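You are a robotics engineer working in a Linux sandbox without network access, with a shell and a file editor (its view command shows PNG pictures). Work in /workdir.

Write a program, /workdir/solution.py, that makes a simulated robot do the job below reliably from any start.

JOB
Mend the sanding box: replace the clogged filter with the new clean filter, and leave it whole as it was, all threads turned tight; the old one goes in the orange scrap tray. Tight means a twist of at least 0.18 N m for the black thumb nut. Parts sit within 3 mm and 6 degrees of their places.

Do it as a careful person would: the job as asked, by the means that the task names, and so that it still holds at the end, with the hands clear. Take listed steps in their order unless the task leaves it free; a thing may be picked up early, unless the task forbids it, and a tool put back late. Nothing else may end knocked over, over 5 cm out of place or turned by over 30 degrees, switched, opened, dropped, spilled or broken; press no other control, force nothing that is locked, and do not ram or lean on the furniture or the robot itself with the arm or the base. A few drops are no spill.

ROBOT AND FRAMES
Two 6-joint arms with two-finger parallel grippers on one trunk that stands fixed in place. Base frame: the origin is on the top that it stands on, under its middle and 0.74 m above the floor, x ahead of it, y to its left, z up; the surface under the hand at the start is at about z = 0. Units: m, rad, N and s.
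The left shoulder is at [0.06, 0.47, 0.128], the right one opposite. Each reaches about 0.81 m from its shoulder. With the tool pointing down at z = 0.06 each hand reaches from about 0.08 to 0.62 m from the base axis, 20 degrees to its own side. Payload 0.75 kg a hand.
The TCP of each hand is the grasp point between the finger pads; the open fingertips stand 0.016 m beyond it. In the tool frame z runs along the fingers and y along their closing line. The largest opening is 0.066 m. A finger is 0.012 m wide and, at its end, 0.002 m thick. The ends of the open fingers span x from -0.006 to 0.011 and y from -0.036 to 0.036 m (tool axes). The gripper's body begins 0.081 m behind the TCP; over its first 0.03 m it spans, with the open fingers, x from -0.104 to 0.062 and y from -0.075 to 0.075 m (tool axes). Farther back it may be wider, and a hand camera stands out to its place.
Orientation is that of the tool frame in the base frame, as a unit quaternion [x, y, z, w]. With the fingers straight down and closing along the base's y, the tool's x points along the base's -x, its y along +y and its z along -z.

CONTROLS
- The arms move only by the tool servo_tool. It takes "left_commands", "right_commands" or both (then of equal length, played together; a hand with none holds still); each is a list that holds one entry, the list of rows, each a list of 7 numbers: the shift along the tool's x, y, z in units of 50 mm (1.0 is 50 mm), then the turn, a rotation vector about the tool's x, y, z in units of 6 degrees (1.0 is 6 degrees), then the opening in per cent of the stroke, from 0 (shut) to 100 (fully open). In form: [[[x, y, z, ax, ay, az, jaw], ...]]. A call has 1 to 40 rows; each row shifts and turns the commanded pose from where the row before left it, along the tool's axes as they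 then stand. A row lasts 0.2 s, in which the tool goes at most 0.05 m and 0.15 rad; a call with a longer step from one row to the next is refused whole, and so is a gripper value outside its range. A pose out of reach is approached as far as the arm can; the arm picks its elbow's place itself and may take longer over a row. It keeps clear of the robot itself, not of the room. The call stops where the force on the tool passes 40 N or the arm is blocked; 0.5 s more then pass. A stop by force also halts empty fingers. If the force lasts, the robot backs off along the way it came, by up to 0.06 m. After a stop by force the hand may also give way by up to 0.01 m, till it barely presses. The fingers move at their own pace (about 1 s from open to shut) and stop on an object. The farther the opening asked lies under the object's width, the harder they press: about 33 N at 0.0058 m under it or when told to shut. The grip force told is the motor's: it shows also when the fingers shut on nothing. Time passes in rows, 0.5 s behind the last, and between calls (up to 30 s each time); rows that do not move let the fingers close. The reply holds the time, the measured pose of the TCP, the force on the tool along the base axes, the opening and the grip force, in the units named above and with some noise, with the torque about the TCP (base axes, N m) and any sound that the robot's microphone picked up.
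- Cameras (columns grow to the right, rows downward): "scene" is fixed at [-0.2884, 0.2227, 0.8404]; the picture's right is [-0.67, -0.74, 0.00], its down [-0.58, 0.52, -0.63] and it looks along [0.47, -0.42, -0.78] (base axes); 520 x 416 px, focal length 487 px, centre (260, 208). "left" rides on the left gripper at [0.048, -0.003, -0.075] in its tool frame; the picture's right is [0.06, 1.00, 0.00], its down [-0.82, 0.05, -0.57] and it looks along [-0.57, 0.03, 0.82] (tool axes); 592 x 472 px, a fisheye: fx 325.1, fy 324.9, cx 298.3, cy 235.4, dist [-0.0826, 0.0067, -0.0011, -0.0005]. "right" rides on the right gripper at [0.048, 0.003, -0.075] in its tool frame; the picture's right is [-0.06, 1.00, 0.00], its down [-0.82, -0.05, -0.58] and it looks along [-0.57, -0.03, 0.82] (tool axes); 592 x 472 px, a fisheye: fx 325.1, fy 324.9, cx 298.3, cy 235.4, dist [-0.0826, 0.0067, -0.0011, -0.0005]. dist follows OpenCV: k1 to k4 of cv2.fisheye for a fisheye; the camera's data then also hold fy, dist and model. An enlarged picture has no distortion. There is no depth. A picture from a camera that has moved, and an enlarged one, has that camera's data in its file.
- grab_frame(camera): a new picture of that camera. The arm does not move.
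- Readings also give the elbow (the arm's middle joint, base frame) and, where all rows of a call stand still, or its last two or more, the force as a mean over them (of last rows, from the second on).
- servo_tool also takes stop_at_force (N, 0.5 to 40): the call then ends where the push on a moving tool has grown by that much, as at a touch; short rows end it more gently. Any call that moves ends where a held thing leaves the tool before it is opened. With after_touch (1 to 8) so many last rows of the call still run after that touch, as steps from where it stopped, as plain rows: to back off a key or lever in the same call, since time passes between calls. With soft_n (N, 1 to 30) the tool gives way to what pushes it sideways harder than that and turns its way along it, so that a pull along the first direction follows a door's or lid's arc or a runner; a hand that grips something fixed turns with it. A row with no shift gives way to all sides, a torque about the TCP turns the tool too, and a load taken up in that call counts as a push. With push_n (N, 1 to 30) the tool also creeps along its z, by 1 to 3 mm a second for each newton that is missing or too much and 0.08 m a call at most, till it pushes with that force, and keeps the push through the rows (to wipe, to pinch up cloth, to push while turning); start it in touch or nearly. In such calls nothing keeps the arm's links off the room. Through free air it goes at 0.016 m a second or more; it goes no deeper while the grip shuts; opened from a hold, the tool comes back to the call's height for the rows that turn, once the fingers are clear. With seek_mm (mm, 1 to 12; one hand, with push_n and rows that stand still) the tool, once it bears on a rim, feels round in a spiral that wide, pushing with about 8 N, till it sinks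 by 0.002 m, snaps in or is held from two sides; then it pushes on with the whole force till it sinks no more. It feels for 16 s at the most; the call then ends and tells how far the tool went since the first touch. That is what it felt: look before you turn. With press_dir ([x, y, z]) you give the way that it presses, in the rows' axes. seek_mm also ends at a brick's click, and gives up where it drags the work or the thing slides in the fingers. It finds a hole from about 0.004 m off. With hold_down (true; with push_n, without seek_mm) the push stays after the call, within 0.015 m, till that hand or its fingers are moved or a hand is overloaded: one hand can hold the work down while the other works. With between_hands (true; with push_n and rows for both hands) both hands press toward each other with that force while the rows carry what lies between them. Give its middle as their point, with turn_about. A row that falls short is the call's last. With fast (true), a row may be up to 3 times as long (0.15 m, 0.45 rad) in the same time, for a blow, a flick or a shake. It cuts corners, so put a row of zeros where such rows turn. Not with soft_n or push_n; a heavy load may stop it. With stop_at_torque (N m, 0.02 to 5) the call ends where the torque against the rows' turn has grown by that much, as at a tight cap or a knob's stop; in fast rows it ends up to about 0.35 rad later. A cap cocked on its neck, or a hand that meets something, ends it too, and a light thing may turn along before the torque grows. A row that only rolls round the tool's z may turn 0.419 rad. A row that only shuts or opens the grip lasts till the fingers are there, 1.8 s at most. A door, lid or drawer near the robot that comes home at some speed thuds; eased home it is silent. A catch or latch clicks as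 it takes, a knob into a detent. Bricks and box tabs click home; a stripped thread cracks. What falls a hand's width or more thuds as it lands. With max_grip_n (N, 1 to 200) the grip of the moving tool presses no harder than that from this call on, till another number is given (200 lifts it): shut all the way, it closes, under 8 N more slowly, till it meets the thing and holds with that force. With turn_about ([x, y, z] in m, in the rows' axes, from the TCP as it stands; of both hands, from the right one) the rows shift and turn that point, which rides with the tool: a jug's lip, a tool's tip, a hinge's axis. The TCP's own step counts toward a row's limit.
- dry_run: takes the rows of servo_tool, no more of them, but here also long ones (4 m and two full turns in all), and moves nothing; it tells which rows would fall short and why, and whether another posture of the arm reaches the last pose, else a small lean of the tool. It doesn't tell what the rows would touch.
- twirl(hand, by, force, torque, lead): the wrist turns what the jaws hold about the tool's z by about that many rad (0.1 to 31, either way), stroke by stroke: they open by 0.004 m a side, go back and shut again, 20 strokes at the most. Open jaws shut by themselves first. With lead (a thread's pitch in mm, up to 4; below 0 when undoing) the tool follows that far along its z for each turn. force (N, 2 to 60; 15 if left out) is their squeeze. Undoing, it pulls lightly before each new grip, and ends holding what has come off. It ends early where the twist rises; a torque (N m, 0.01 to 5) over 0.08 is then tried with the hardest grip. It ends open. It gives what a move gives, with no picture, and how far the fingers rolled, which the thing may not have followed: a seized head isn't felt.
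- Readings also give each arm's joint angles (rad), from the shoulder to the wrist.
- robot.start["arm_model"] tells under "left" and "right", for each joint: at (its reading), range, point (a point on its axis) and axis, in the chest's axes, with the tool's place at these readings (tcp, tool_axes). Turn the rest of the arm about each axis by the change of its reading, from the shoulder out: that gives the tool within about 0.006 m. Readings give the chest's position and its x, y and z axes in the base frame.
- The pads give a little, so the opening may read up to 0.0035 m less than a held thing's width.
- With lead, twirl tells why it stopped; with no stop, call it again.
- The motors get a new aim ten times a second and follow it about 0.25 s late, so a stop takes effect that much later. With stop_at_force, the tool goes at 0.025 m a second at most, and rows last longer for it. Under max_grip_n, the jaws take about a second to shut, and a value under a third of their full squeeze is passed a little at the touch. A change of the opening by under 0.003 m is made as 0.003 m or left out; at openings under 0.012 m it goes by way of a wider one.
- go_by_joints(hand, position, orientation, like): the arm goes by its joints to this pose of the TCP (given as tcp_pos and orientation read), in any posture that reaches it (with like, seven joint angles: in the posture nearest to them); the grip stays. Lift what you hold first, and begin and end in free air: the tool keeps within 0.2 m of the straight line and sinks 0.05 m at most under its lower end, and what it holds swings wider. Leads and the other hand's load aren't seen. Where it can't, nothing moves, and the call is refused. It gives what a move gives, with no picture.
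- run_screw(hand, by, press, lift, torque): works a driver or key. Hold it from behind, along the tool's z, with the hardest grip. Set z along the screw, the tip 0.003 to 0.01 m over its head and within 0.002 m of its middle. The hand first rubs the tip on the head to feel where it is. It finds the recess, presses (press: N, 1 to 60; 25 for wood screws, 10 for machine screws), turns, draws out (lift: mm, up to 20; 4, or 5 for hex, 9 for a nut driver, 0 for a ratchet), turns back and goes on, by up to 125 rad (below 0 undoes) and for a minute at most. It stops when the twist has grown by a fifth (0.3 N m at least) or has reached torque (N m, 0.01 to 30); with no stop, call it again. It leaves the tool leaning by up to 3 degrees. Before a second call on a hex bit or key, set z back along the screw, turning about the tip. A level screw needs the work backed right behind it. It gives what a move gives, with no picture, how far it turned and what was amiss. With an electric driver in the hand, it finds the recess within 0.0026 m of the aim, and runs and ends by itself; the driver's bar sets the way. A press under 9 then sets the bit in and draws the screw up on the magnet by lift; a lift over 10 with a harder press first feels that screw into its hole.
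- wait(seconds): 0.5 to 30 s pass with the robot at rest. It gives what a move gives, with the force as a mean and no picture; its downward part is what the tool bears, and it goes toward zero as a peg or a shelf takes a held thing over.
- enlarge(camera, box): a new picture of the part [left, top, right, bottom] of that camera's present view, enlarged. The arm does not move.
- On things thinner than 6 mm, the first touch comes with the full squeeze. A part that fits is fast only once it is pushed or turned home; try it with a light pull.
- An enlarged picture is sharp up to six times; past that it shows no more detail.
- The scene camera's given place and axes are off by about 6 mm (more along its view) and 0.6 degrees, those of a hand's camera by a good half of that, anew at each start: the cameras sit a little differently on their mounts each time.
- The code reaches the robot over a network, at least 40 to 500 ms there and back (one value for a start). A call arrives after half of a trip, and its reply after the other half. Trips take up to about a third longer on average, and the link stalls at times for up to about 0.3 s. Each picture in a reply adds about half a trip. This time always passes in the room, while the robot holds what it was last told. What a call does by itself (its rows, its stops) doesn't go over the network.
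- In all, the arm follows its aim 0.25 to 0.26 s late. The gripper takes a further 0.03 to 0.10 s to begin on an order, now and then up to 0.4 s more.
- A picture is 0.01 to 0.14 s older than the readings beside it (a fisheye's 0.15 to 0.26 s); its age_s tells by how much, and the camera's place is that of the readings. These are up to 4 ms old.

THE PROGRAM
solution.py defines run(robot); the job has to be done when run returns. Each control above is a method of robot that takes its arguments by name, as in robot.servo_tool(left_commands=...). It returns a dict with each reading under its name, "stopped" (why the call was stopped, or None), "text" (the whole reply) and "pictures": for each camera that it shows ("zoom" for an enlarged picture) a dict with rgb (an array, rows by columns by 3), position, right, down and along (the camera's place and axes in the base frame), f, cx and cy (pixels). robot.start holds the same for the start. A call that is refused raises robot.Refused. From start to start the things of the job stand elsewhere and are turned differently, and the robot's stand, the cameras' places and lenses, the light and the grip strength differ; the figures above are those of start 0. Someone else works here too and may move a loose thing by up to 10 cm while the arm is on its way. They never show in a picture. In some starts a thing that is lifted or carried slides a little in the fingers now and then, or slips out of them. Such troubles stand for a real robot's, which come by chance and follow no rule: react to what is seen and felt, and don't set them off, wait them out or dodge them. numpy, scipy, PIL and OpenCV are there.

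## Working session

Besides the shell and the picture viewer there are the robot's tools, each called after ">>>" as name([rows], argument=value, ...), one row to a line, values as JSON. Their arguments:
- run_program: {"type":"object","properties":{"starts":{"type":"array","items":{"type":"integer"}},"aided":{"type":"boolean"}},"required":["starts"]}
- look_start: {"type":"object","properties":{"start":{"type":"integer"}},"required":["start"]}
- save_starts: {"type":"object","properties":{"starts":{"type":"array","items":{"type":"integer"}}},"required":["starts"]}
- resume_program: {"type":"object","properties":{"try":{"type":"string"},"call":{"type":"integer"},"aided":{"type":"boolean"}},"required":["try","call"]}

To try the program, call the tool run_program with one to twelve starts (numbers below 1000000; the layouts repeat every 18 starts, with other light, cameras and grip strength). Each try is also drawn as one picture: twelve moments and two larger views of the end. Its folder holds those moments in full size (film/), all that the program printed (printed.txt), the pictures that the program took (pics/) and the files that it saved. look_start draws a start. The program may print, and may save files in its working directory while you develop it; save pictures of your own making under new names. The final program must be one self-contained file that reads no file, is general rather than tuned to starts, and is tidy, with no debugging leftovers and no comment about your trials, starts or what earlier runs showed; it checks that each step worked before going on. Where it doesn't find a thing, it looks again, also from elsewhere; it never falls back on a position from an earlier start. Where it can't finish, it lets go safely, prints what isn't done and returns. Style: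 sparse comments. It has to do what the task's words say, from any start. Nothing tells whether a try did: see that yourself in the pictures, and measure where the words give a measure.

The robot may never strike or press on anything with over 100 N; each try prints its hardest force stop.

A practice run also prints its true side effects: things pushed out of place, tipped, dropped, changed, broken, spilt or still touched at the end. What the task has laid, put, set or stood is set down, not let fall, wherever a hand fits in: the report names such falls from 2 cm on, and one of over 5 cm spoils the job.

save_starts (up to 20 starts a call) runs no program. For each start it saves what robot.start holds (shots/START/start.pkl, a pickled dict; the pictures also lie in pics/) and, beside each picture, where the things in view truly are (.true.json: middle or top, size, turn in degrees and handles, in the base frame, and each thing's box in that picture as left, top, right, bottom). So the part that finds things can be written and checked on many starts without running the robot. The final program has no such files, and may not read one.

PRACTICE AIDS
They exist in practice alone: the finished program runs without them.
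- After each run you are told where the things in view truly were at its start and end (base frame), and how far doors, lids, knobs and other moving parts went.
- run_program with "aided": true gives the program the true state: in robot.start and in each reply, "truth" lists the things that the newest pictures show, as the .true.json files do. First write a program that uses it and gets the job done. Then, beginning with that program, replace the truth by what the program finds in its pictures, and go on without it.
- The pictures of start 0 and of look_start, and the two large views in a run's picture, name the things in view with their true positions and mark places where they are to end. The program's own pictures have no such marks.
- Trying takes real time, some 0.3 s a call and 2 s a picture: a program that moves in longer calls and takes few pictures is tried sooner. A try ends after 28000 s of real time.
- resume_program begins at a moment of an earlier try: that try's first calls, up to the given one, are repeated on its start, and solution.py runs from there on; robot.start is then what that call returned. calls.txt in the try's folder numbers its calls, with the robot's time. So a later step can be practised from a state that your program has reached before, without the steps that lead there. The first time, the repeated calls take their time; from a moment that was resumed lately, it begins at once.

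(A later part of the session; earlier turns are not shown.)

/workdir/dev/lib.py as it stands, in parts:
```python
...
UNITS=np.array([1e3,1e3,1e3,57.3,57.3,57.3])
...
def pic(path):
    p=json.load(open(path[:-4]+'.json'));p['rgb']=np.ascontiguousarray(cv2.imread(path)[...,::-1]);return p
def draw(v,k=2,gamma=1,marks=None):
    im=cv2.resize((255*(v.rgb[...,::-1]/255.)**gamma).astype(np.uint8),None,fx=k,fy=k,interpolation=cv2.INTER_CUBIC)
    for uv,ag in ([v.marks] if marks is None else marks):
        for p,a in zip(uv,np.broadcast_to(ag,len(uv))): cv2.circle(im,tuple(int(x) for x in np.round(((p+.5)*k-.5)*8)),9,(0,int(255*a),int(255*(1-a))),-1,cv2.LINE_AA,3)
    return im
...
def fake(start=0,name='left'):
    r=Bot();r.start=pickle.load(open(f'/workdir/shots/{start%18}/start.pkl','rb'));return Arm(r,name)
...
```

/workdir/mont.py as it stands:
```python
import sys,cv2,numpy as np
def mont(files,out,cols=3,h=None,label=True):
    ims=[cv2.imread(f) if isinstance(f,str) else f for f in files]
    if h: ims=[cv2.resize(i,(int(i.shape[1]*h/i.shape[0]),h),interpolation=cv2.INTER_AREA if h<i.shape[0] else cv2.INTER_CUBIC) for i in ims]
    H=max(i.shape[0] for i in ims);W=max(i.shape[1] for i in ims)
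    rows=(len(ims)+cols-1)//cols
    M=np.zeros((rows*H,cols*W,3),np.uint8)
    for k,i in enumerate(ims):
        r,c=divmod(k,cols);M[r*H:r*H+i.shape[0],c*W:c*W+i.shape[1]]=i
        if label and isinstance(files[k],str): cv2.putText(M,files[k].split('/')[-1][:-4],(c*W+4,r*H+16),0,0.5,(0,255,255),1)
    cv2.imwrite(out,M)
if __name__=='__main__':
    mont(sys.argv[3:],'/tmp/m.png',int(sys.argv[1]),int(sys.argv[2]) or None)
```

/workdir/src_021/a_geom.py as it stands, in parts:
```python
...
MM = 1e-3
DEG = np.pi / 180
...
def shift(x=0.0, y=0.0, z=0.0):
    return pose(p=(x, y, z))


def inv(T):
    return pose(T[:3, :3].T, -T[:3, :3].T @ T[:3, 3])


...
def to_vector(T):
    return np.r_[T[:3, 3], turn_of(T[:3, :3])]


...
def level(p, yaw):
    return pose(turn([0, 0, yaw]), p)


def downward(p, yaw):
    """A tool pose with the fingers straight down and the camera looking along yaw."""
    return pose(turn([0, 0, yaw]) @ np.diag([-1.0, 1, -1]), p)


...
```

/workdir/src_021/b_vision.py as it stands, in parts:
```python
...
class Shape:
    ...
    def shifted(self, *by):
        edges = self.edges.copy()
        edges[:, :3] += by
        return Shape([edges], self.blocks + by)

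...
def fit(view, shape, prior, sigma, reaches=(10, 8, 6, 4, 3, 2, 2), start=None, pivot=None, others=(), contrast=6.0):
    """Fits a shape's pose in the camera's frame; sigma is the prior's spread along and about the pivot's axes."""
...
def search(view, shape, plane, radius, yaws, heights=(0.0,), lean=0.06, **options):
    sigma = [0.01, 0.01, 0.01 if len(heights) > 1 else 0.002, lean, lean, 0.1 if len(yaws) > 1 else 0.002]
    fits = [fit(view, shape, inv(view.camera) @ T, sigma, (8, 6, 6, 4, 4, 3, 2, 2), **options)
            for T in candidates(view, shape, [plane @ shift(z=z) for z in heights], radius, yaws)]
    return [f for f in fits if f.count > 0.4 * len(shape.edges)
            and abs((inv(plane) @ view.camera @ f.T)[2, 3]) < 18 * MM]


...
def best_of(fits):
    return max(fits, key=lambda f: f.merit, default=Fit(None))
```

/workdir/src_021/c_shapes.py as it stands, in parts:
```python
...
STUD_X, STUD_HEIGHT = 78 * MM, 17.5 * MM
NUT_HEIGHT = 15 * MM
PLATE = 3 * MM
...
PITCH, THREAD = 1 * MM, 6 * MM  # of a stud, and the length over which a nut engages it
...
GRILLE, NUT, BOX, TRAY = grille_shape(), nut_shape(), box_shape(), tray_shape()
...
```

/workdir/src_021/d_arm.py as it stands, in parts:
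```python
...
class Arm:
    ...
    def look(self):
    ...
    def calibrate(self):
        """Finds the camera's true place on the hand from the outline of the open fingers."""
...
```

>>> run_program(starts=[720,721,722,723,724,725,726,727,728,729,730,731])

```text
start 720: the program ran to its end; ended at 1169 s after 755 calls; force stops 0; side effects: none; picture: runs/026_start720/film.png
truly, at the start (base frame, m): clean filter middle [0.106, -0.282, 0.03], turned -99.0 degrees; slatted grille middle [0.16, -0.045, 0.095], turned -90.0 degrees; black thumb nut middle [0.16, 0.033, 0.094], turned -90.0 degrees; black thumb nut middle [0.16, -0.123, 0.094], turned -90.0 degrees; clogged filter middle [0.16, -0.045, 0.062], turned -90.0 degrees; scrap tray top [0.185, 0.155, 0.014], turned -90.0 degrees; sanding box middle [0.175, -0.045, 0.056], turned -90.0 degrees; repair board middle [0.21, -0.045, 0.005], turned -90.0 degrees; orange scrap tray middle [0.185, 0.155, 0.023], turned -90.0 degrees; sanding box leaflet middle [0.532, -0.03, 0.133], turned -78.0 degrees
truly, at the end (base frame, m): clean filter middle [0.161, -0.044, 0.062], turned -90.0 degrees; slatted grille middle [0.16, -0.044, 0.094], turned -90.0 degrees; black thumb nut middle [0.16, 0.034, 0.094], turned -166.0 degrees; black thumb nut middle [0.16, -0.122, 0.094], turned -168.0 degrees; clogged filter middle [0.186, 0.154, 0.034], turned 1.0 degrees; scrap tray top [0.185, 0.156, 0.014], turned -90.0 degrees; orange scrap tray middle [0.185, 0.156, 0.023], turned -90.0 degrees; sanding box middle [0.175, -0.044, 0.056], turned -90.0 degrees; repair board middle [0.21, -0.044, 0.005], turned -90.0 degrees; sanding box leaflet middle [0.532, -0.03, 0.133], turned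 -78.0 degrees
The left nut is tight: the wrist reads 0.36 N m.
The right nut is tight: the wrist reads 0.37 N m.
The sanding box is mended.

start 721: the program ran to its end; ended at 1174 s after 837 calls; force stops 0; side effects: none; picture: runs/026_start721/film.png
truly, at the start (base frame, m): clean filter middle [0.163, -0.249, 0.03], turned 36.0 degrees; slatted grille middle [0.16, 0.005, 0.095], turned -90.0 degrees; black thumb nut middle [0.16, 0.083, 0.094], turned -90.0 degrees; black thumb nut middle [0.16, -0.073, 0.094], turned -90.0 degrees; clogged filter middle [0.16, 0.005, 0.062], turned -90.0 degrees; scrap tray top [0.185, 0.205, 0.014], turned -90.0 degrees; sanding box leaflet middle [0.482, 0.065, 0.133], turned -92.0 degrees; orange scrap tray middle [0.185, 0.205, 0.023], turned -90.0 degrees; sanding box middle [0.175, 0.005, 0.056], turned -90.0 degrees; repair board middle [0.21, 0.005, 0.005], turned -90.0 degrees
truly, at the end (base frame, m): clean filter middle [0.16, 0.006, 0.062], turned 90.0 degrees; slatted grille middle [0.161, 0.005, 0.094], turned -90.0 degrees; black thumb nut middle [0.161, 0.083, 0.094], turned -172.0 degrees; black thumb nut middle [0.16, -0.073, 0.094], turned -172.0 degrees; clogged filter middle [0.185, 0.205, 0.034], turned 0.0 degrees; scrap tray top [0.186, 0.205, 0.014], turned -90.0 degrees; orange scrap tray middle [0.186, 0.205, 0.023], turned -90.0 degrees; sanding box middle [0.176, 0.005, 0.056], turned -90.0 degrees; sanding box leaflet middle [0.482, 0.065, 0.133], turned -92.0 degrees; repair board middle [0.21, 0.005, 0.005], turned -90.0 degrees; folded blue t-shirt middle [0.31, 0.703, 0.031], turned -89.0 degrees; folded blue t-shirt middle [0.313, 0.707, 0.01], turned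 -91.0 degrees
The left nut is tight: the wrist reads 0.33 N m.
The right nut is tight: the wrist reads 0.40 N m.
The sanding box is mended.

start 722: the program ran to its end; ended at 1282 s after 762 calls; force stops 0; side effects: none; picture: runs/026_start722/film.png
truly, at the start (base frame, m): clean filter middle [0.095, -0.295, 0.03], turned -145.0 degrees; slatted grille middle [0.16, -0.045, 0.095], turned -90.0 degrees; black thumb nut middle [0.16, 0.033, 0.094], turned -90.0 degrees; black thumb nut middle [0.16, -0.123, 0.094], turned -90.0 degrees; clogged filter middle [0.16, -0.045, 0.062], turned -90.0 degrees; scrap tray top [0.185, 0.155, 0.014], turned -90.0 degrees; sanding box middle [0.175, -0.045, 0.056], turned -90.0 degrees; repair board middle [0.21, -0.045, 0.005], turned -90.0 degrees; orange scrap tray middle [0.185, 0.155, 0.023], turned -90.0 degrees; sanding box leaflet middle [0.52, -0.134, 0.133], turned -102.0 degrees
truly, at the end (base frame, m): clean filter middle [0.16, -0.045, 0.062], turned -90.0 degrees; slatted grille middle [0.161, -0.046, 0.094], turned -90.0 degrees; black thumb nut middle [0.16, 0.033, 0.094], turned -169.0 degrees; black thumb nut middle [0.16, -0.123, 0.094], turned -155.0 degrees; clogged filter middle [0.184, 0.154, 0.034], turned 0.0 degrees; scrap tray top [0.185, 0.155, 0.014], turned -90.0 degrees; orange scrap tray middle [0.185, 0.155, 0.023], turned -90.0 degrees; sanding box middle [0.175, -0.045, 0.056], turned -90.0 degrees; sanding box leaflet middle [0.52, -0.134, 0.133], turned -102.0 degrees; repair board middle [0.21, -0.045, 0.005], turned -90.0 degrees; folded blue t-shirt middle [0.31, 0.653, 0.031], turned -89.0 degrees
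The left nut is tight: the wrist reads 0.35 N m.
The right nut is tight: the wrist reads 0.34 N m.
The sanding box is mended.

start 723: the program ran to its end; ended at 1218 s after 828 calls; force stops 0; side effects: none; picture: runs/026_start723/film.png
truly, at the start (base frame, m): clean filter middle [0.081, -0.223, 0.03], turned 176.0 degrees; slatted grille middle [0.16, -0.045, 0.095], turned -90.0 degrees; black thumb nut middle [0.16, 0.033, 0.094], turned -90.0 degrees; black thumb nut middle [0.16, -0.123, 0.094], turned -90.0 degrees; clogged filter middle [0.16, -0.045, 0.062], turned -90.0 degrees; scrap tray top [0.185, 0.155, 0.014], turned -90.0 degrees; sanding box middle [0.175, -0.045, 0.056], turned -90.0 degrees; repair board middle [0.21, -0.045, 0.005], turned -90.0 degrees; sanding box leaflet middle [0.509, 0.057, 0.133], turned -91.0 degrees; orange scrap tray middle [0.185, 0.155, 0.023], turned -90.0 degrees
truly, at the end (base frame, m): clean filter middle [0.16, -0.045, 0.062], turned 90.0 degrees; slatted grille middle [0.16, -0.046, 0.094], turned -89.0 degrees; black thumb nut middle [0.16, 0.032, 0.094], turned -153.0 degrees; black thumb nut middle [0.16, -0.124, 0.094], turned -162.0 degrees; clogged filter middle [0.184, 0.154, 0.034], turned 0.0 degrees; scrap tray top [0.185, 0.155, 0.014], turned -90.0 degrees; orange scrap tray middle [0.185, 0.155, 0.023], turned -90.0 degrees; sanding box middle [0.175, -0.046, 0.056], turned -90.0 degrees; repair board middle [0.21, -0.045, 0.005], turned -90.0 degrees; folded blue t-shirt middle [0.31, 0.653, 0.031], turned -89.0 degrees; folded blue t-shirt middle [0.313, 0.657, 0.01], turned -91.0 degrees; sanding box leaflet middle [0.509, 0.057, 0.133], turned -91.0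 degrees
The left nut is tight: the wrist reads 0.34 N m.
The right nut is tight: the wrist reads 0.31 N m.
The sanding box is mended.

start 724: the program ran to its end; ended at 1073 s after 595 calls; force stops 0; side effects: none; picture: runs/026_start724/film.png
truly, at the start (base frame, m): clean filter middle [0.124, -0.289, 0.03], turned -55.0 degrees; slatted grille middle [0.16, -0.045, 0.095], turned -90.0 degrees; black thumb nut middle [0.16, 0.033, 0.094], turned -90.0 degrees; black thumb nut middle [0.16, -0.123, 0.094], turned -90.0 degrees; clogged filter middle [0.16, -0.045, 0.062], turned -90.0 degrees; scrap tray top [0.185, 0.155, 0.014], turned -90.0 degrees; sanding box middle [0.175, -0.045, 0.056], turned -90.0 degrees; repair board middle [0.21, -0.045, 0.005], turned -90.0 degrees; orange scrap tray middle [0.185, 0.155, 0.023], turned -90.0 degrees; sanding box leaflet middle [0.498, -0.077, 0.133], turned -88.0 degrees
truly, at the end (base frame, m): clean filter middle [0.16, -0.044, 0.062], turned -90.0 degrees; slatted grille middle [0.161, -0.044, 0.095], turned -90.0 degrees; black thumb nut middle [0.304, -0.024, 0.024], turned -177.0 degrees; black thumb nut middle [0.301, -0.136, 0.018], turned -149.0 degrees; clogged filter middle [0.186, 0.157, 0.034], turned 0.0 degrees; scrap tray top [0.185, 0.155, 0.014], turned -90.0 degrees; orange scrap tray middle [0.185, 0.155, 0.023], turned -90.0 degrees; sanding box middle [0.175, -0.045, 0.056], turned -90.0 degrees; repair board middle [0.21, -0.045, 0.005], turned -90.0 degrees; folded blue t-shirt middle [0.31, 0.653, 0.031], turned -89.0 degrees; sanding box leaflet middle [0.498, -0.077, 0.133], turned -88.0 degrees; folded blue t-shirt middle [0.313, 0.657,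 0.01], turned -91.0 degrees
Trying again: lost sight of the left nut.
Trying again: lost sight of the left nut.
Trying again: lost sight of the left nut.
Trying again: lost sight of the left nut.
Trying again: lost sight of the left nut.
Stopping: lost sight of the left nut.
Not done: fitting and tightening the left nut, fitting and tightening the right nut.

start 725: the program ran to its end; ended at 1109 s after 780 calls; force stops 0; side effects: none; picture: runs/026_start725/film.png
truly, at the start (base frame, m): clean filter middle [0.165, -0.328, 0.029], turned -48.0 degrees; slatted grille middle [0.16, -0.045, 0.095], turned -90.0 degrees; black thumb nut middle [0.16, 0.033, 0.094], turned -90.0 degrees; black thumb nut middle [0.16, -0.123, 0.094], turned -90.0 degrees; clogged filter middle [0.16, -0.045, 0.062], turned -90.0 degrees; scrap tray top [0.185, 0.155, 0.014], turned -90.0 degrees; folded blue t-shirt middle [0.31, 0.653, 0.031], turned -89.0 degrees; sanding box leaflet middle [0.514, -0.125, 0.133], turned -80.0 degrees; sanding box middle [0.175, -0.045, 0.056], turned -90.0 degrees; repair board middle [0.21, -0.045, 0.005], turned -90.0 degrees
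truly, at the end (base frame, m): clean filter middle [0.161, -0.045, 0.062], turned -90.0 degrees; slatted grille middle [0.161, -0.046, 0.094], turned -90.0 degrees; black thumb nut middle [0.161, 0.033, 0.094], turned -154.0 degrees; black thumb nut middle [0.161, -0.123, 0.094], turned -156.0 degrees; clogged filter middle [0.181, 0.151, 0.034], turned -1.0 degrees; scrap tray top [0.185, 0.155, 0.014], turned -90.0 degrees; orange scrap tray middle [0.185, 0.155, 0.023], turned -90.0 degrees; sanding box middle [0.176, -0.045, 0.056], turned -90.0 degrees; repair board middle [0.21, -0.045, 0.005], turned -90.0 degrees; sanding box leaflet middle [0.514, -0.125, 0.133], turned -80.0 degrees; folded blue t-shirt middle [0.31, 0.653, 0.031], turned -89.0 degrees
Trying again: lost sight of the grille.
The left nut is tight: the wrist reads 0.35 N m.
The right nut is tight: the wrist reads 0.39 N m.
The sanding box is mended.

start 726: the program ran to its end; ended at 1074 s after 771 calls; force stops 0; side effects: none; picture: runs/026_start726/film.png
truly, at the start (base frame, m): clean filter middle [0.098, -0.294, 0.03], turned 144.0 degrees; slatted grille middle [0.16, -0.045, 0.095], turned -90.0 degrees; black thumb nut middle [0.16, 0.033, 0.094], turned -90.0 degrees; black thumb nut middle [0.16, -0.123, 0.094], turned -90.0 degrees; clogged filter middle [0.16, -0.045, 0.062], turned -90.0 degrees; scrap tray top [0.185, 0.155, 0.014], turned -90.0 degrees; sanding box middle [0.175, -0.045, 0.056], turned -90.0 degrees; sanding box leaflet middle [0.494, -0.038, 0.133], turned -98.0 degrees; repair board middle [0.21, -0.045, 0.005], turned -90.0 degrees; orange scrap tray middle [0.185, 0.155, 0.023], turned -90.0 degrees
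truly, at the end (base frame, m): clean filter middle [0.161, -0.043, 0.062], turned 90.0 degrees; slatted grille middle [0.16, -0.043, 0.094], turned -90.0 degrees; black thumb nut middle [0.16, 0.034, 0.094], turned -156.0 degrees; black thumb nut middle [0.16, -0.122, 0.094], turned -157.0 degrees; clogged filter middle [0.183, 0.153, 0.034], turned 0.0 degrees; scrap tray top [0.185, 0.156, 0.014], turned -90.0 degrees; orange scrap tray middle [0.185, 0.156, 0.023], turned -90.0 degrees; sanding box middle [0.175, -0.044, 0.056], turned -90.0 degrees; repair board middle [0.21, -0.044, 0.005], turned -90.0 degrees; sanding box leaflet middle [0.494, -0.038, 0.133], turned -98.0 degrees
The left nut is tight: the wrist reads 0.35 N m.
The right nut is tight: the wrist reads 0.34 N m.
The sanding box is mended.

start 727: the program ran to its end; ended at 1133 s after 861 calls; force stops 0; side effects: none; picture: runs/026_start727/film.png
truly, at the start (base frame, m): clean filter middle [0.083, -0.286, 0.03], turned -15.0 degrees; slatted grille middle [0.16, -0.045, 0.095], turned -90.0 degrees; black thumb nut middle [0.16, 0.033, 0.094], turned -90.0 degrees; black thumb nut middle [0.16, -0.123, 0.094], turned -90.0 degrees; clogged filter middle [0.16, -0.045, 0.062], turned -90.0 degrees; scrap tray top [0.185, 0.155, 0.014], turned -90.0 degrees; folded blue t-shirt middle [0.31, 0.653, 0.031], turned -89.0 degrees; sanding box leaflet middle [0.518, -0.08, 0.133], turned -81.0 degrees; sanding box middle [0.175, -0.045, 0.056], turned -90.0 degrees
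truly, at the end (base frame, m): clean filter middle [0.16, -0.045, 0.062], turned -90.0 degrees; slatted grille middle [0.16, -0.046, 0.094], turned -90.0 degrees; black thumb nut middle [0.161, 0.032, 0.094], turned -162.0 degrees; black thumb nut middle [0.161, -0.124, 0.094], turned -173.0 degrees; clogged filter middle [0.181, 0.149, 0.034], turned 0.0 degrees; scrap tray top [0.185, 0.154, 0.014], turned -90.0 degrees; orange scrap tray middle [0.185, 0.154, 0.023], turned -90.0 degrees; sanding box middle [0.176, -0.046, 0.056], turned -90.0 degrees; repair board middle [0.21, -0.046, 0.005], turned -90.0 degrees; sanding box leaflet middle [0.518, -0.08, 0.133], turned -81.0 degrees
The left nut is tight: the wrist reads 0.38 N m.
The right nut is tight: the wrist reads 0.27 N m.
The sanding box is mended.

start 728: the program ran to its end; ended at 1088 s after 765 calls; force stops 0; side effects: none; picture: runs/026_start728/film.png
truly, at the start (base frame, m): clean filter middle [0.138, -0.323, 0.03], turned -50.0 degrees; slatted grille middle [0.16, -0.045, 0.095], turned -90.0 degrees; black thumb nut middle [0.16, 0.033, 0.094], turned -90.0 degrees; black thumb nut middle [0.16, -0.123, 0.094], turned -90.0 degrees; clogged filter middle [0.16, -0.045, 0.062], turned -90.0 degrees; scrap tray top [0.185, 0.155, 0.014], turned -90.0 degrees; sanding box middle [0.175, -0.045, 0.056], turned -90.0 degrees; sanding box leaflet middle [0.491, 0.037, 0.133], turned -91.0 degrees; repair board middle [0.21, -0.045, 0.005], turned -90.0 degrees; orange scrap tray middle [0.185, 0.155, 0.023], turned -90.0 degrees
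truly, at the end (base frame, m): clean filter middle [0.161, -0.045, 0.062], turned -90.0 degrees; slatted grille middle [0.161, -0.045, 0.094], turned -90.0 degrees; black thumb nut middle [0.161, 0.033, 0.094], turned -156.0 degrees; black thumb nut middle [0.161, -0.123, 0.094], turned -176.0 degrees; clogged filter middle [0.182, 0.154, 0.034], turned -1.0 degrees; scrap tray top [0.185, 0.155, 0.014], turned -90.0 degrees; orange scrap tray middle [0.185, 0.155, 0.023], turned -90.0 degrees; sanding box middle [0.176, -0.045, 0.056], turned -90.0 degrees; repair board middle [0.21, -0.045, 0.005], turned -90.0 degrees; folded blue t-shirt middle [0.31, 0.653, 0.031], turned -89.0 degrees; folded blue t-shirt middle [0.313, 0.657, 0.01], turned -91.0 degrees; sanding box leaflet middle [0.491, 0.037, 0.133], turned -91.0 degrees
The left nut is tight: the wrist reads 0.34 N m.
The right nut is tight: the wrist reads 0.31 N m.
The sanding box is mended.

start 729: the program ran to its end; ended at 1276 s after 802 calls; force stops 0; side effects: none; picture: runs/026_start729/film.png
truly, at the start (base frame, m): clean filter middle [0.114, -0.312, 0.03], turned -40.0 degrees; slatted grille middle [0.16, -0.045, 0.095], turned -90.0 degrees; black thumb nut middle [0.16, 0.033, 0.094], turned -90.0 degrees; black thumb nut middle [0.16, -0.123, 0.094], turned -90.0 degrees; clogged filter middle [0.16, -0.045, 0.062], turned -90.0 degrees; scrap tray top [0.185, 0.155, 0.014], turned -90.0 degrees; sanding box middle [0.175, -0.045, 0.056], turned -90.0 degrees; repair board middle [0.21, -0.045, 0.005], turned -90.0 degrees; sanding box leaflet middle [0.526, -0.003, 0.133], turned -99.0 degrees; orange scrap tray middle [0.185, 0.155, 0.023], turned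 -90.0 degrees
truly, at the end (base frame, m): clean filter middle [0.161, -0.044, 0.062], turned -90.0 degrees; slatted grille middle [0.16, -0.045, 0.094], turned -90.0 degrees; black thumb nut middle [0.16, 0.033, 0.094], turned -173.0 degrees; black thumb nut middle [0.16, -0.123, 0.094], turned -159.0 degrees; clogged filter middle [0.184, 0.153, 0.034], turned 0.0 degrees; scrap tray top [0.185, 0.155, 0.014], turned -90.0 degrees; orange scrap tray middle [0.185, 0.155, 0.023], turned -90.0 degrees; sanding box middle [0.175, -0.045, 0.056], turned -90.0 degrees; repair board middle [0.21, -0.045, 0.005], turned -90.0 degrees; folded blue t-shirt middle [0.31, 0.653, 0.031], turned -89.0 degrees; folded blue t-shirt middle [0.313, 0.657, 0.01], turned -91.0 degrees; sanding box leaflet middle [0.526, -0.003, 0.133], turned -99.0 degrees
Trying again: lost sight of the grille.
The left nut is tight: the wrist reads 0.37 N m.
The right nut is tight: the wrist reads 0.39 N m.
The sanding box is mended.

start 730: the program ran to its end; ended at 1045 s after 737 calls; force stops 0; side effects: none; picture: runs/026_start730/film.png
truly, at the start (base frame, m): clean filter middle [0.184, -0.269, 0.03], turned -145.0 degrees; slatted grille middle [0.16, -0.045, 0.095], turned -90.0 degrees; black thumb nut middle [0.16, 0.033, 0.094], turned -90.0 degrees; black thumb nut middle [0.16, -0.123, 0.094], turned -90.0 degrees; clogged filter middle [0.16, -0.045, 0.062], turned -90.0 degrees; scrap tray top [0.185, 0.155, 0.014], turned -90.0 degrees; sanding box leaflet middle [0.508, 0.012, 0.133], turned -99.0 degrees; sanding box middle [0.175, -0.045, 0.056], turned -90.0 degrees; repair board middle [0.21, -0.045, 0.005], turned -90.0 degrees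; orange scrap tray middle [0.185, 0.155, 0.023], turned -90.0 degrees
truly, at the end (base frame, m): clean filter middle [0.16, -0.044, 0.062], turned -90.0 degrees; slatted grille middle [0.159, -0.044, 0.094], turned -90.0 degrees; black thumb nut middle [0.16, 0.033, 0.094], turned -162.0 degrees; black thumb nut middle [0.16, -0.123, 0.094], turned -155.0 degrees; clogged filter middle [0.183, 0.153, 0.034], turned 0.0 degrees; scrap tray top [0.185, 0.155, 0.014], turned -90.0 degrees; orange scrap tray middle [0.185, 0.155, 0.023], turned -90.0 degrees; sanding box middle [0.175, -0.045, 0.056], turned -90.0 degrees; repair board middle [0.21, -0.045, 0.005], turned -90.0 degrees; sanding box leaflet middle [0.508, 0.012, 0.133], turned -99.0 degrees
The left nut is tight: the wrist reads 0.44 N m.
The right nut is tight: the wrist reads 0.39 N m.
The sanding box is mended.

start 731: the program ran to its end; ended at 1521 s after 1045 calls; force stops 0; side effects: none; picture: runs/026_start731/film.png
truly, at the start (base frame, m): clean filter middle [0.126, -0.231, 0.03], turned 24.0 degrees; slatted grille middle [0.16, -0.045, 0.095], turned -90.0 degrees; black thumb nut middle [0.16, 0.033, 0.094], turned -90.0 degrees; black thumb nut middle [0.16, -0.123, 0.094], turned -90.0 degrees; clogged filter middle [0.16, -0.045, 0.062], turned -90.0 degrees; scrap tray top [0.185, 0.155, 0.014], turned -90.0 degrees; sanding box middle [0.175, -0.045, 0.056], turned -90.0 degrees; sanding box leaflet middle [0.496, -0.017, 0.133], turned -92.0 degrees; repair board middle [0.21, -0.045, 0.005], turned -90.0 degrees; orange scrap tray middle [0.185, 0.155, 0.023], turned -90.0 degrees
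truly, at the end (base frame, m): clean filter middle [0.16, -0.046, 0.062], turned 90.0 degrees; slatted grille middle [0.162, -0.044, 0.104], turned -89.0 degrees; black thumb nut middle [0.16, 0.033, 0.1], turned -106.0 degrees; black thumb nut middle [0.304, -0.135, 0.018], turned -146.0 degrees; clogged filter middle [0.187, 0.154, 0.034], turned 0.0 degrees; scrap tray top [0.185, 0.155, 0.014], turned -90.0 degrees; orange scrap tray middle [0.185, 0.155, 0.023], turned -90.0 degrees; sanding box middle [0.175, -0.046, 0.056], turned -90.0 degrees; repair board middle [0.21, -0.045, 0.005], turned -90.0 degrees; folded blue t-shirt middle [0.31, 0.653, 0.031], turned -89.0 degrees; folded blue t-shirt middle [0.313, 0.657, 0.01], turned -91.0 degrees; sanding box leaflet middle [0.496, -0.017, 0.133], turned -92.0 degrees
Trying again: lost sight of the left nut.
Trying again: the left nut is not to be seen on its stud.
Trying again: the left nut is not to be seen on its stud.
Trying again: the left nut is not to be seen on its stud.
Trying again: the left nut is not to be seen on its stud.
Stopping: the left nut is not to be seen on its stud.
Not done: fitting and tightening the left nut, fitting and tightening the right nut.
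```

```bash
cd /workdir; for s in 724 731; do ls runs/026_start$s/pics | grep png | tr '\n' ' ' | sed 's/.png//g; s/_left/l/g; s/_right/r/g' | cut -c330-; echo; done
```

```text
 392r 402r 438r 444r 445r 451l 454l 457l 461l 464l 468l 470l 478l 505l 511l 513l 515l 518l 519l 527l 529l 531l 533l 537l 539l 540l 547l 551l 554l 557l 565l 566l 574l 578l 580l 583l 591l 592l 600l 604l 606l 609l 615l 618l 619l 626l 630l 632l 636l 638l 639l 

1092l 1094l 1095l 1097l 1098l 115l 122l 149l 156r 160r 162r 166r 172r 180r 187r 196r 203r 214r 221r 230r 231r 237r 244r 270r 276l 278l 282l 287l 290l 299l 321l 325l 328l 330l 333l 336l 339l 348l 371l 372l 379r 382r 384r 388r 391r 393r 395r 404r 445r 452r 453r 459l 462l 465l 470l 473l 475l 477l 485l 507l 513l 516l 518l 522l 527l 528l 535l 537l 539l 542l 545l 547l 549l 589l 593l 598l 602l 644l 647l 652l 656l 658l 662l 668l 673l 677l 688l 690l 705l 708l 716l 718l 729l 733l 743l 748l 751l 754l 770l 772l 783l 785l 795l 799l 810l 812l 821l 825l 834l 837l 848l 851l 861l 863l 876l 878l 890l 892l 902l 904l 912l 914l 923l 925l 947l 948l 953l 954l 956l 957l 963l 966l 968l 970l 973l 975l 979l 985l 986l 989l 990l 995l 996l 
```

```bash
cd /workdir; a=runs/026_start724/pics; python3 mont.py 5 250 $(for n in 529 531 533 537 539 547 551 554 557 565 574 578 580 583 591; do echo $a/${n}_left.png; done) && echo ok
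```

```text
ok
```

View /tmp/m.png

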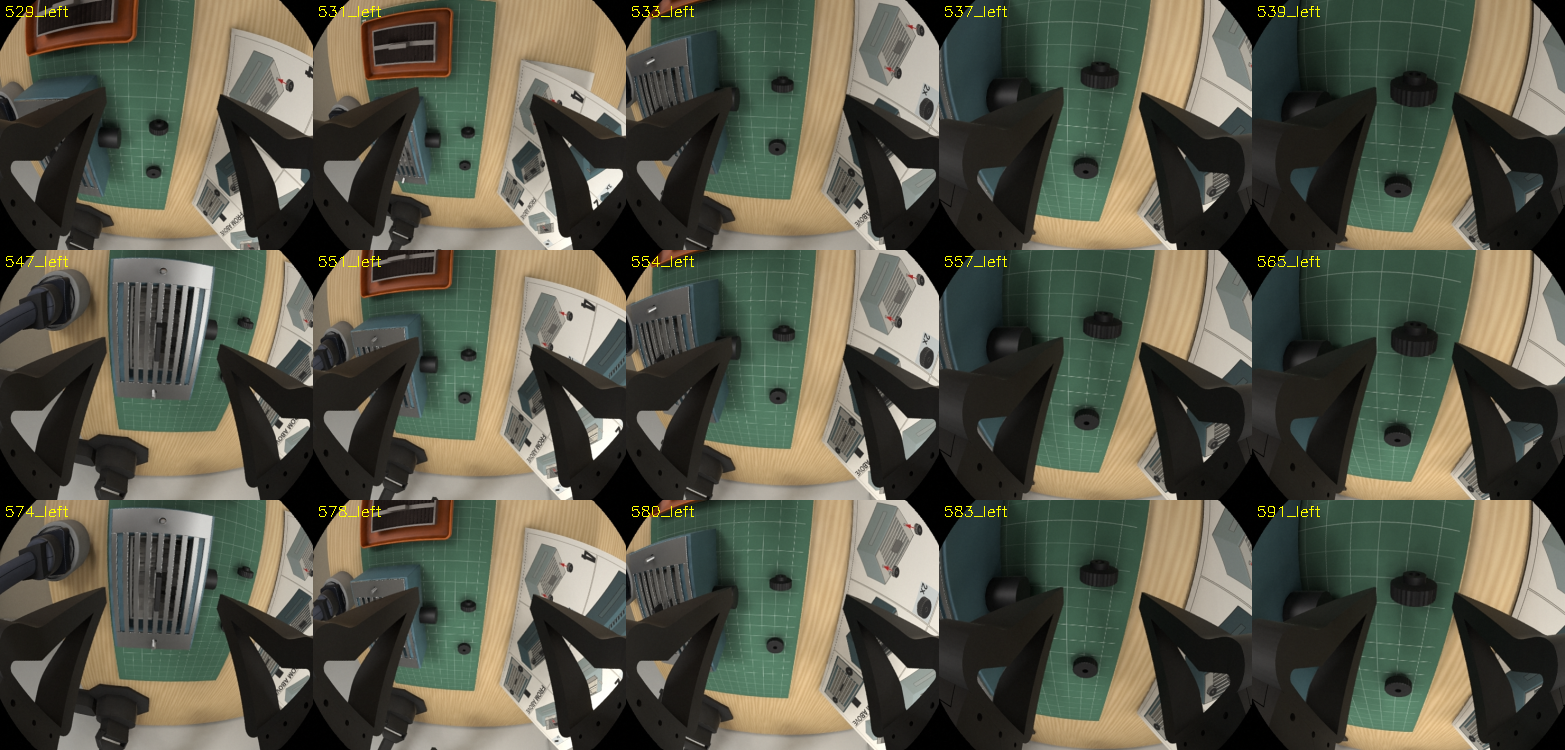

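```bash
cd /workdir; a=runs/026_start731/pics; python3 mont.py 4 310 $(for n in 465 485 507 513 516 602 647 751; do echo $a/${n}_left.png; done) && echo ok
```

```text
ok
```

View /tmp/m.png

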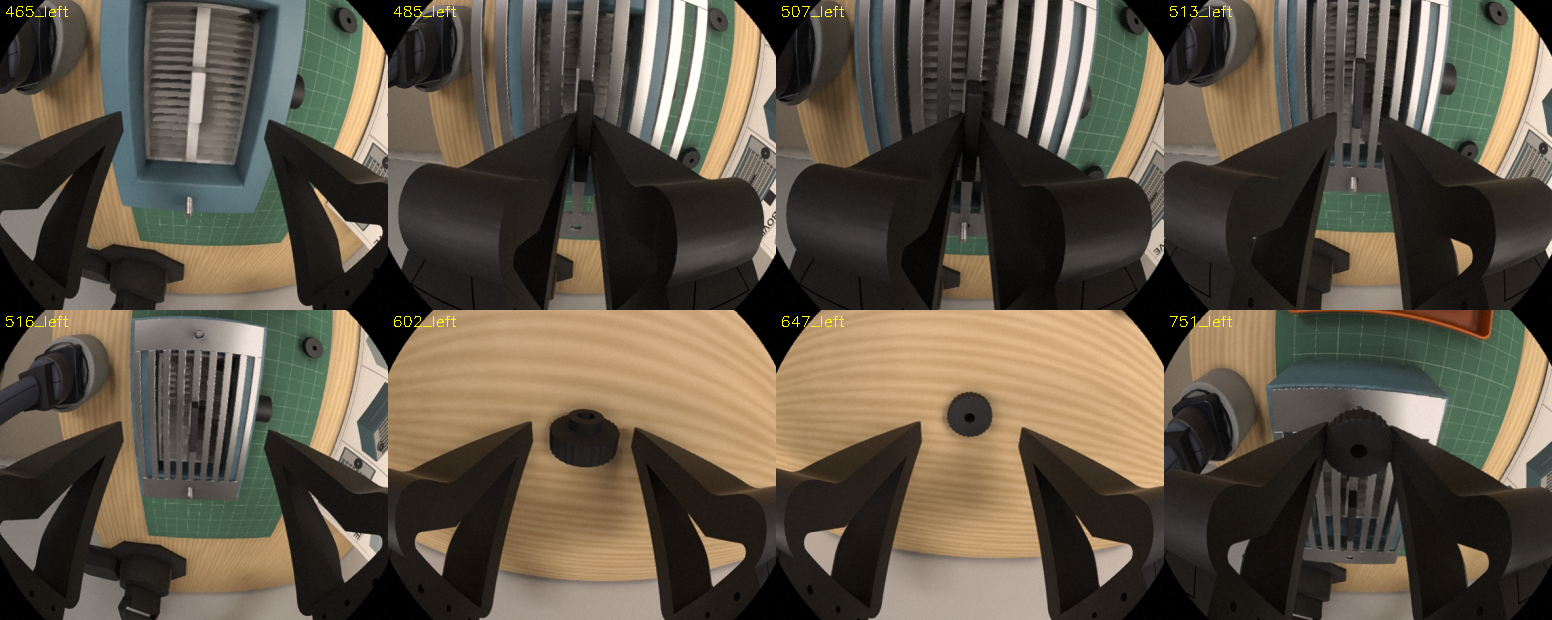

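```bash
cd /workdir; a=runs/026_start731/pics; python3 mont.py 5 250 $(for n in 662 668 673 677 688 690 705 708 716 718 729 733 743 748 751; do echo $a/${n}_left.png; done) && echo ok
```

```text
ok
```

View /tmp/m.png

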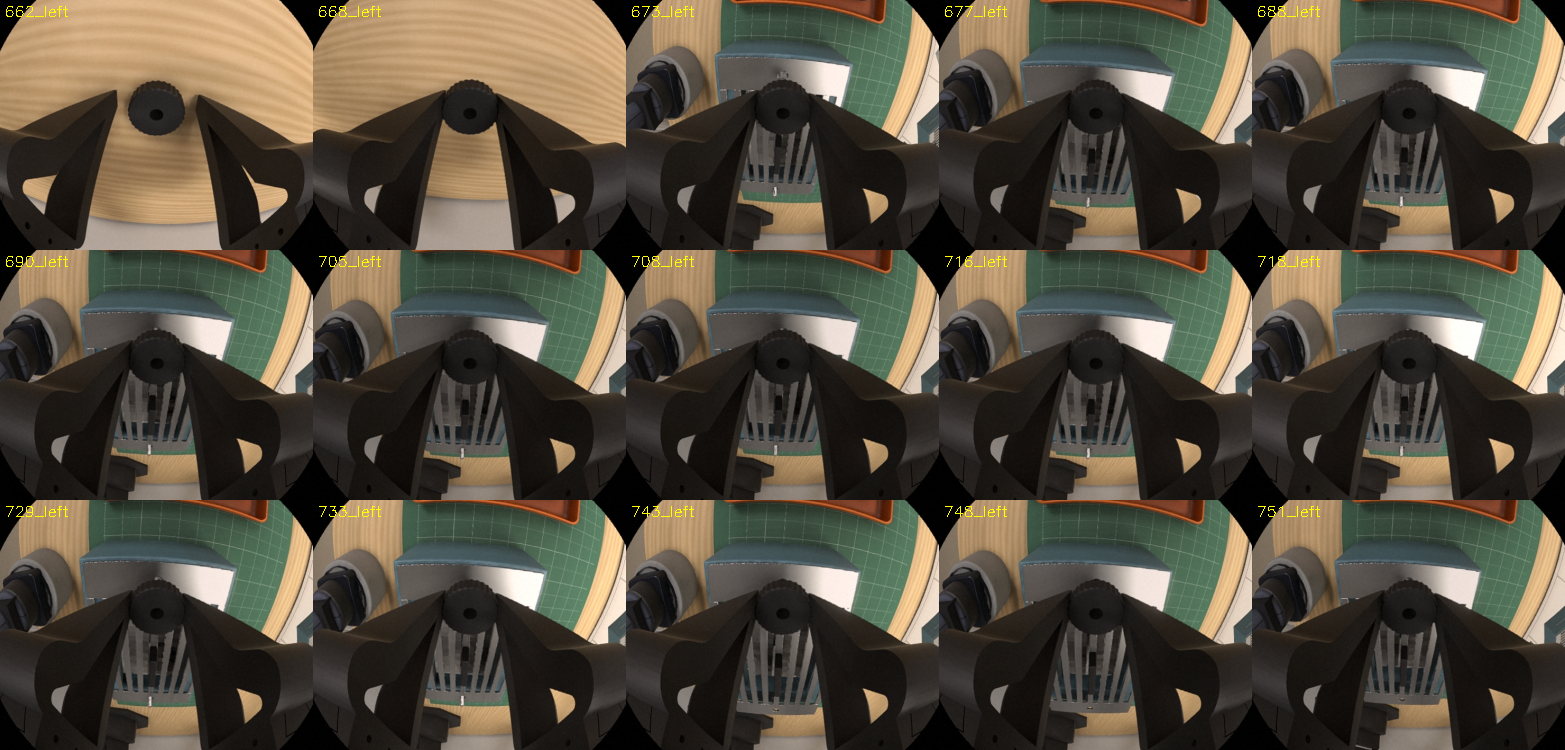

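```bash
cd /workdir; cat > dev/t52.py <<'EOF'
exec(open('/workdir/dev/lib.py').read())
COVERED = GRILLE.shifted(0, 0, PLATE)
d='/workdir/runs/026_start731/pics/'
a=fake(731,'left')
def show(n,op):
    p=pic(d+'%03d_left.png'%n); a.opening=op; a.robot.grab_frame=lambda camera:dict(pictures={camera:p})
show(4,0.0659); print(a.calibrate(), to_vector(inv(a.given_mount)@a.mount)*UNITS)
FINE = np.arange(-4, 5, 2) * MM
held=inv(downward((0,0,7*MM),0))
F=[]
for n in (668,673,677,688,690,705,708,716,718,729,733,743):
    show(n,0.0262); v=a.look(); prior=inv(a.mount)@held
    fits=[fit(v,NUT,prior,[0.003,0.001,0.003,0.01,0.03,0.002],(4,3,2,2),prior@shift(x,0,z),contrast=3.) for x in FINE for z in np.arange(-8,5,2)*MM]
    b=best_of(fits); held=a.mount@b.T
    fit(v,NUT,b.T,[1e-5]*6,(2,),contrast=3.); m=[v.marks]
    tool=v.camera@inv(a.mount)
    box=best_of(search(v,COVERED,level((0.16,-0.045,0.084),-np.pi/2),0.03,np.arange(-12,13,3)*DEG,np.arange(-14,15,7)*MM,others=[(NUT,b.T)]))
    rel=inv(box.T@shift(-STUD_X,0,PLATE+NUT_HEIGHT+THREAD))@b.T
    print(n,'held %.2f'%b.share,to_vector(downward((0,0,7*MM),0)@held)*UNITS,'box %.2f'%box.share,'nut over start of thread',to_vector(rel)*UNITS,'tcp z %.1f'%(tool[2,3]*1e3))
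    if n in (668,677,729): cv2.imwrite(f'/tmp/f{n}.png',draw(v,3,0.55,m)[330:930,560:1240]);F.append(f'/tmp/f{n}.png')
mont(F,'/tmp/m.png',3,420)
EOF
python3 dev/t52.py; grep -h "feels left nut\|lowered left nut" runs/025_start40[2-5]/notes.txt | tail -12 | cut -c1-130
```

```text
True [ 0.52 -2.48  8.2  -0.05  0.13 -0.04]
571 857 l lowered left nut [-0.61  0.88  8.28  0.16 -0.   -0.03] aim 6.0 [ 1.2  0.1 11.4] []
574 860 l feels left nut 0.67 77 [-0.98  0.03 -2.12  0.14 -0.34  0.  ]
583 872 l lowered left nut [ 1.39 -0.93  9.16 -0.31 -0.01 -0.01] aim 6.0 [-0.9  0.8  7.7] []
586 875 l feels left nut 0.66 76 [-0.98  0.04 -2.06  0.18 -0.29  0.  ]
599 891 l lowered left nut [ 0.28 -0.26  8.23 -0.06 -0.   -0.14] aim 6.0 [ 0.8  0.2 10.4] []
602 894 l feels left nut 0.67 76 [-0.99  0.03 -2.04  0.2  -0.15  0.  ]
618 912 l lowered left nut [-0.38  0.13  0.78 -0.25 -0.    0.01] aim -1.5 [ 0.3 -0.3 12.4] []
108 173 l feels left nut 0.71 76 [ 0.4   0.06 -0.66  0.06 -0.55 -0.  ]
127 198 l lowered left nut [ 0.14  1.16 -3.18 -0.22 -0.35 -0.09] aim -6.5 [ 0.  -0.2  5.7] []
498 703 l feels left nut 0.69 74 [-0.72  0.1   0.51 -0.05 -0.12  0.  ]
501 707 l feels left nut 0.69 74 [-0.64  0.08  0.43 -0.14  0.07 -0.  ]
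516 723 l lowered left nut [-0.15 -0.46  0.25 -0.27 -0.21  0.03] aim -1.5 [-0.6  0.3  8.3] []Traceback (most recent call last):
  File "/workdir/dev/t52.py", line 18, in <module>
    rel=inv(box.T@shift(-STUD_X,0,PLATE+NUT_HEIGHT+THREAD))@b.T
            ~~~~~^~~~~~~~~~~~~~~~~~~~~~~~~~~~~~~~~~~~~~~~~
ValueError: matmul: Input operand 0 does not have enough dimensions (has 0, gufunc core with signature (n?,k),(k,m?)->(n?,m?) requires 1)
```

```bash
cd /workdir; python3 - <<'EOF'
s=open('dev/t52.py').read()
a=s.index("    box=best_of(search("); b=s.index("    rel=inv")
s=s[:a]+"""    bp=b.T@shift(STUD_X,0,-(PLATE+NUT_HEIGHT+THREAD)-0.016)
    if n==668: continue
    box=best_of(fit(v,COVERED,bp,[0.01]*3+[0.05]*3,start=bp@shift(x*MM,y*MM,z*MM),others=[(NUT,b.T)]) for x in (-4,0,4) for y in (-4,0,4) for z in (-20,-10,0,10))
"""+s[b:]
s=s.replace("(668,677,729)","(673,677,729)")
open('dev/t52.py','w').write(s)
EOF
python3 dev/t52.py; python3 - <<'EOF'
import re,glob,collections,numpy as np
for f in sorted(glob.glob('/workdir/runs/017_start*/notes.txt')+glob.glob('/workdir/runs/02[45]_start*/notes.txt')):
    step='';o=collections.defaultdict(list)
    for l in open(f):
        if '=====' in l: step=l.split('===== ')[1].strip()
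        m=re.search(r'([lr]) lowered (.*?nut) \[\s*(\S+)\s+(\S+)\s+(\S+)',l)
        if m and step.startswith('fitting'): o[m.group(1)].append(round(float(m.group(5)),1))
    print(f[14:26],dict(o))
EOF
```

```text
True [ 0.52 -2.48  8.2  -0.05  0.13 -0.04]
673 held 0.69 [-1.13  0.07  0.87 -0.01  2.8   0.  ] box 0.58 nut over start of thread [ 0.35  0.45 31.52 -0.13  0.73  0.47] tcp z 144.9
677 held 0.69 [-1.11  0.06  0.83 -0.01  2.77  0.  ] box 0.56 nut over start of thread [-1.19 -0.37 13.96 -0.17  0.15  0.57] tcp z 126.6
688 held 0.69 [-1.17  0.08  0.93 -0.02  2.79  0.  ] box 0.58 nut over start of thread [ 0.49  0.42 13.03  0.2  -0.28  0.09] tcp z 125.8
690 held 0.66 [-1.13  0.07  0.9  -0.    2.72  0.  ] box 0.58 nut over start of thread [ 0.65  0.36 15.08  0.3  -0.6   0.1 ] tcp z 128.0
705 held 0.68 [-1.25  0.07  1.08  0.02  2.86 -0.  ] box 0.56 nut over start of thread [-0.24  0.26 11.61  0.37  0.05  0.09] tcp z 124.2
708 held 0.64 [-1.2   0.08  1.03  0.03  2.74 -0.  ] box 0.56 nut over start of thread [ 0.27  0.17 15.95  0.36 -0.07  0.02] tcp z 128.6
716 held 0.69 [-1.08  0.05  0.81  0.03  2.59 -0.  ] box 0.57 nut over start of thread [ 1.05  0.31 10.88  0.46 -0.2   0.07] tcp z 123.8
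718 held 0.69 [-1.11  0.09  0.84  0.04  2.55 -0.  ] box 0.62 nut over start of thread [ 0.09  0.23 15.63  0.36  0.09  0.06] tcp z 128.4
729 held 0.68 [-1.09  0.07  0.84  0.03  2.67 -0.  ] box 0.58 nut over start of thread [ 2.38 -0.08 13.23  0.11  0.01 -0.06] tcp z 126.1
733 held 0.70 [-1.17  0.07  0.97  0.06  2.67 -0.  ] box 0.60 nut over start of thread [-0.7   0.46 15.75  0.09 -0.13  0.15] tcp z 128.8
743 held 0.69 [-1.15  0.04  1.05  0.05  2.75 -0.  ] box 0.69 nut over start of thread [ 4.72  0.34 11.42  0.39  6.13 -0.17] tcp z 126.0
017_start108 {'l': [0.3], 'r': [7.1, -0.7]}
017_start109 {'l': [0.1], 'r': [-0.7]}
017_start110 {'l': [1.2], 'r': [7.4, 7.2, -0.8]}
017_start111 {'l': [7.8, -0.4], 'r': [7.2, -0.7]}
017_start112 {'l': [8.2, 0.3], 'r': [-0.3]}
017_start113 {'l': [8.0, 8.1, -0.6], 'r': [-0.4]}
017_start114 {'l': [8.4, -0.8], 'r': [7.3, 7.5, 1.6]}
017_start115 {'l': [8.8, 8.2, 0.7], 'r': [-0.8]}
017_start116 {'l': [7.8, 8.6, 1.4], 'r': [-0.4]}
017_start117 {'l': [8.1, 0.0], 'r': [6.5, -0.8]}
017_start118 {'l': [0.9], 'r': [7.7, 6.9, 7.6, -0.6]}
017_start119 {'l': [1.3], 'r': [0.1]}
024_start214 {'l': [7.6, -1.1], 'r': [7.7, -0.2]}
024_start216 {'l': [0.0], 'r': [0.2]}
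024_start218 {'l': [7.5, 7.9, -1.0], 'r': [-0.1]}
024_start219 {'l': [9.1, 7.9, -0.8], 'r': [0.1]}
024_start221 {'l': [8.1, -0.1], 'r': [7.2, 7.1, 8.1, 7.6, -0.2]}
025_start402 {'l': [0.3], 'r': [7.7, 7.0, -1.2]}
025_start403 {'l': [0.2], 'r': [-0.7]}
025_start404 {'l': [8.6, 8.4, 8.3, 9.2, 8.2, 0.8], 'r': [-0.0]}
025_start405 {'l': [0.2], 'r': [8.3, -0.2]}
025_start406 {'l': [8.5, -0.2], 'r': [-0.3]}
025_start407 {'l': [7.7, 7.7, 7.8, 8.4, 8.2, 8.2, -0.4], 'r': [7.6, -0.6]}
025_start408 {'l': [7.3, 7.3, 1.9], 'r': [-0.6]}
025_start409 {'l': [0.2], 'r': [-1.7]}
025_start410 {'l': [0.8], 'r': [7.9, 7.7, 7.7, 7.7, -0.0]}
025_start411 {'l': [0.2], 'r': [7.7, -0.8]}
025_start412 {'l': [8.0, 0.3], 'r': [6.9, 7.1, 6.9, -0.9]}
025_start413 {'l': [0.7], 'r': [8.1, 0.4]}
```

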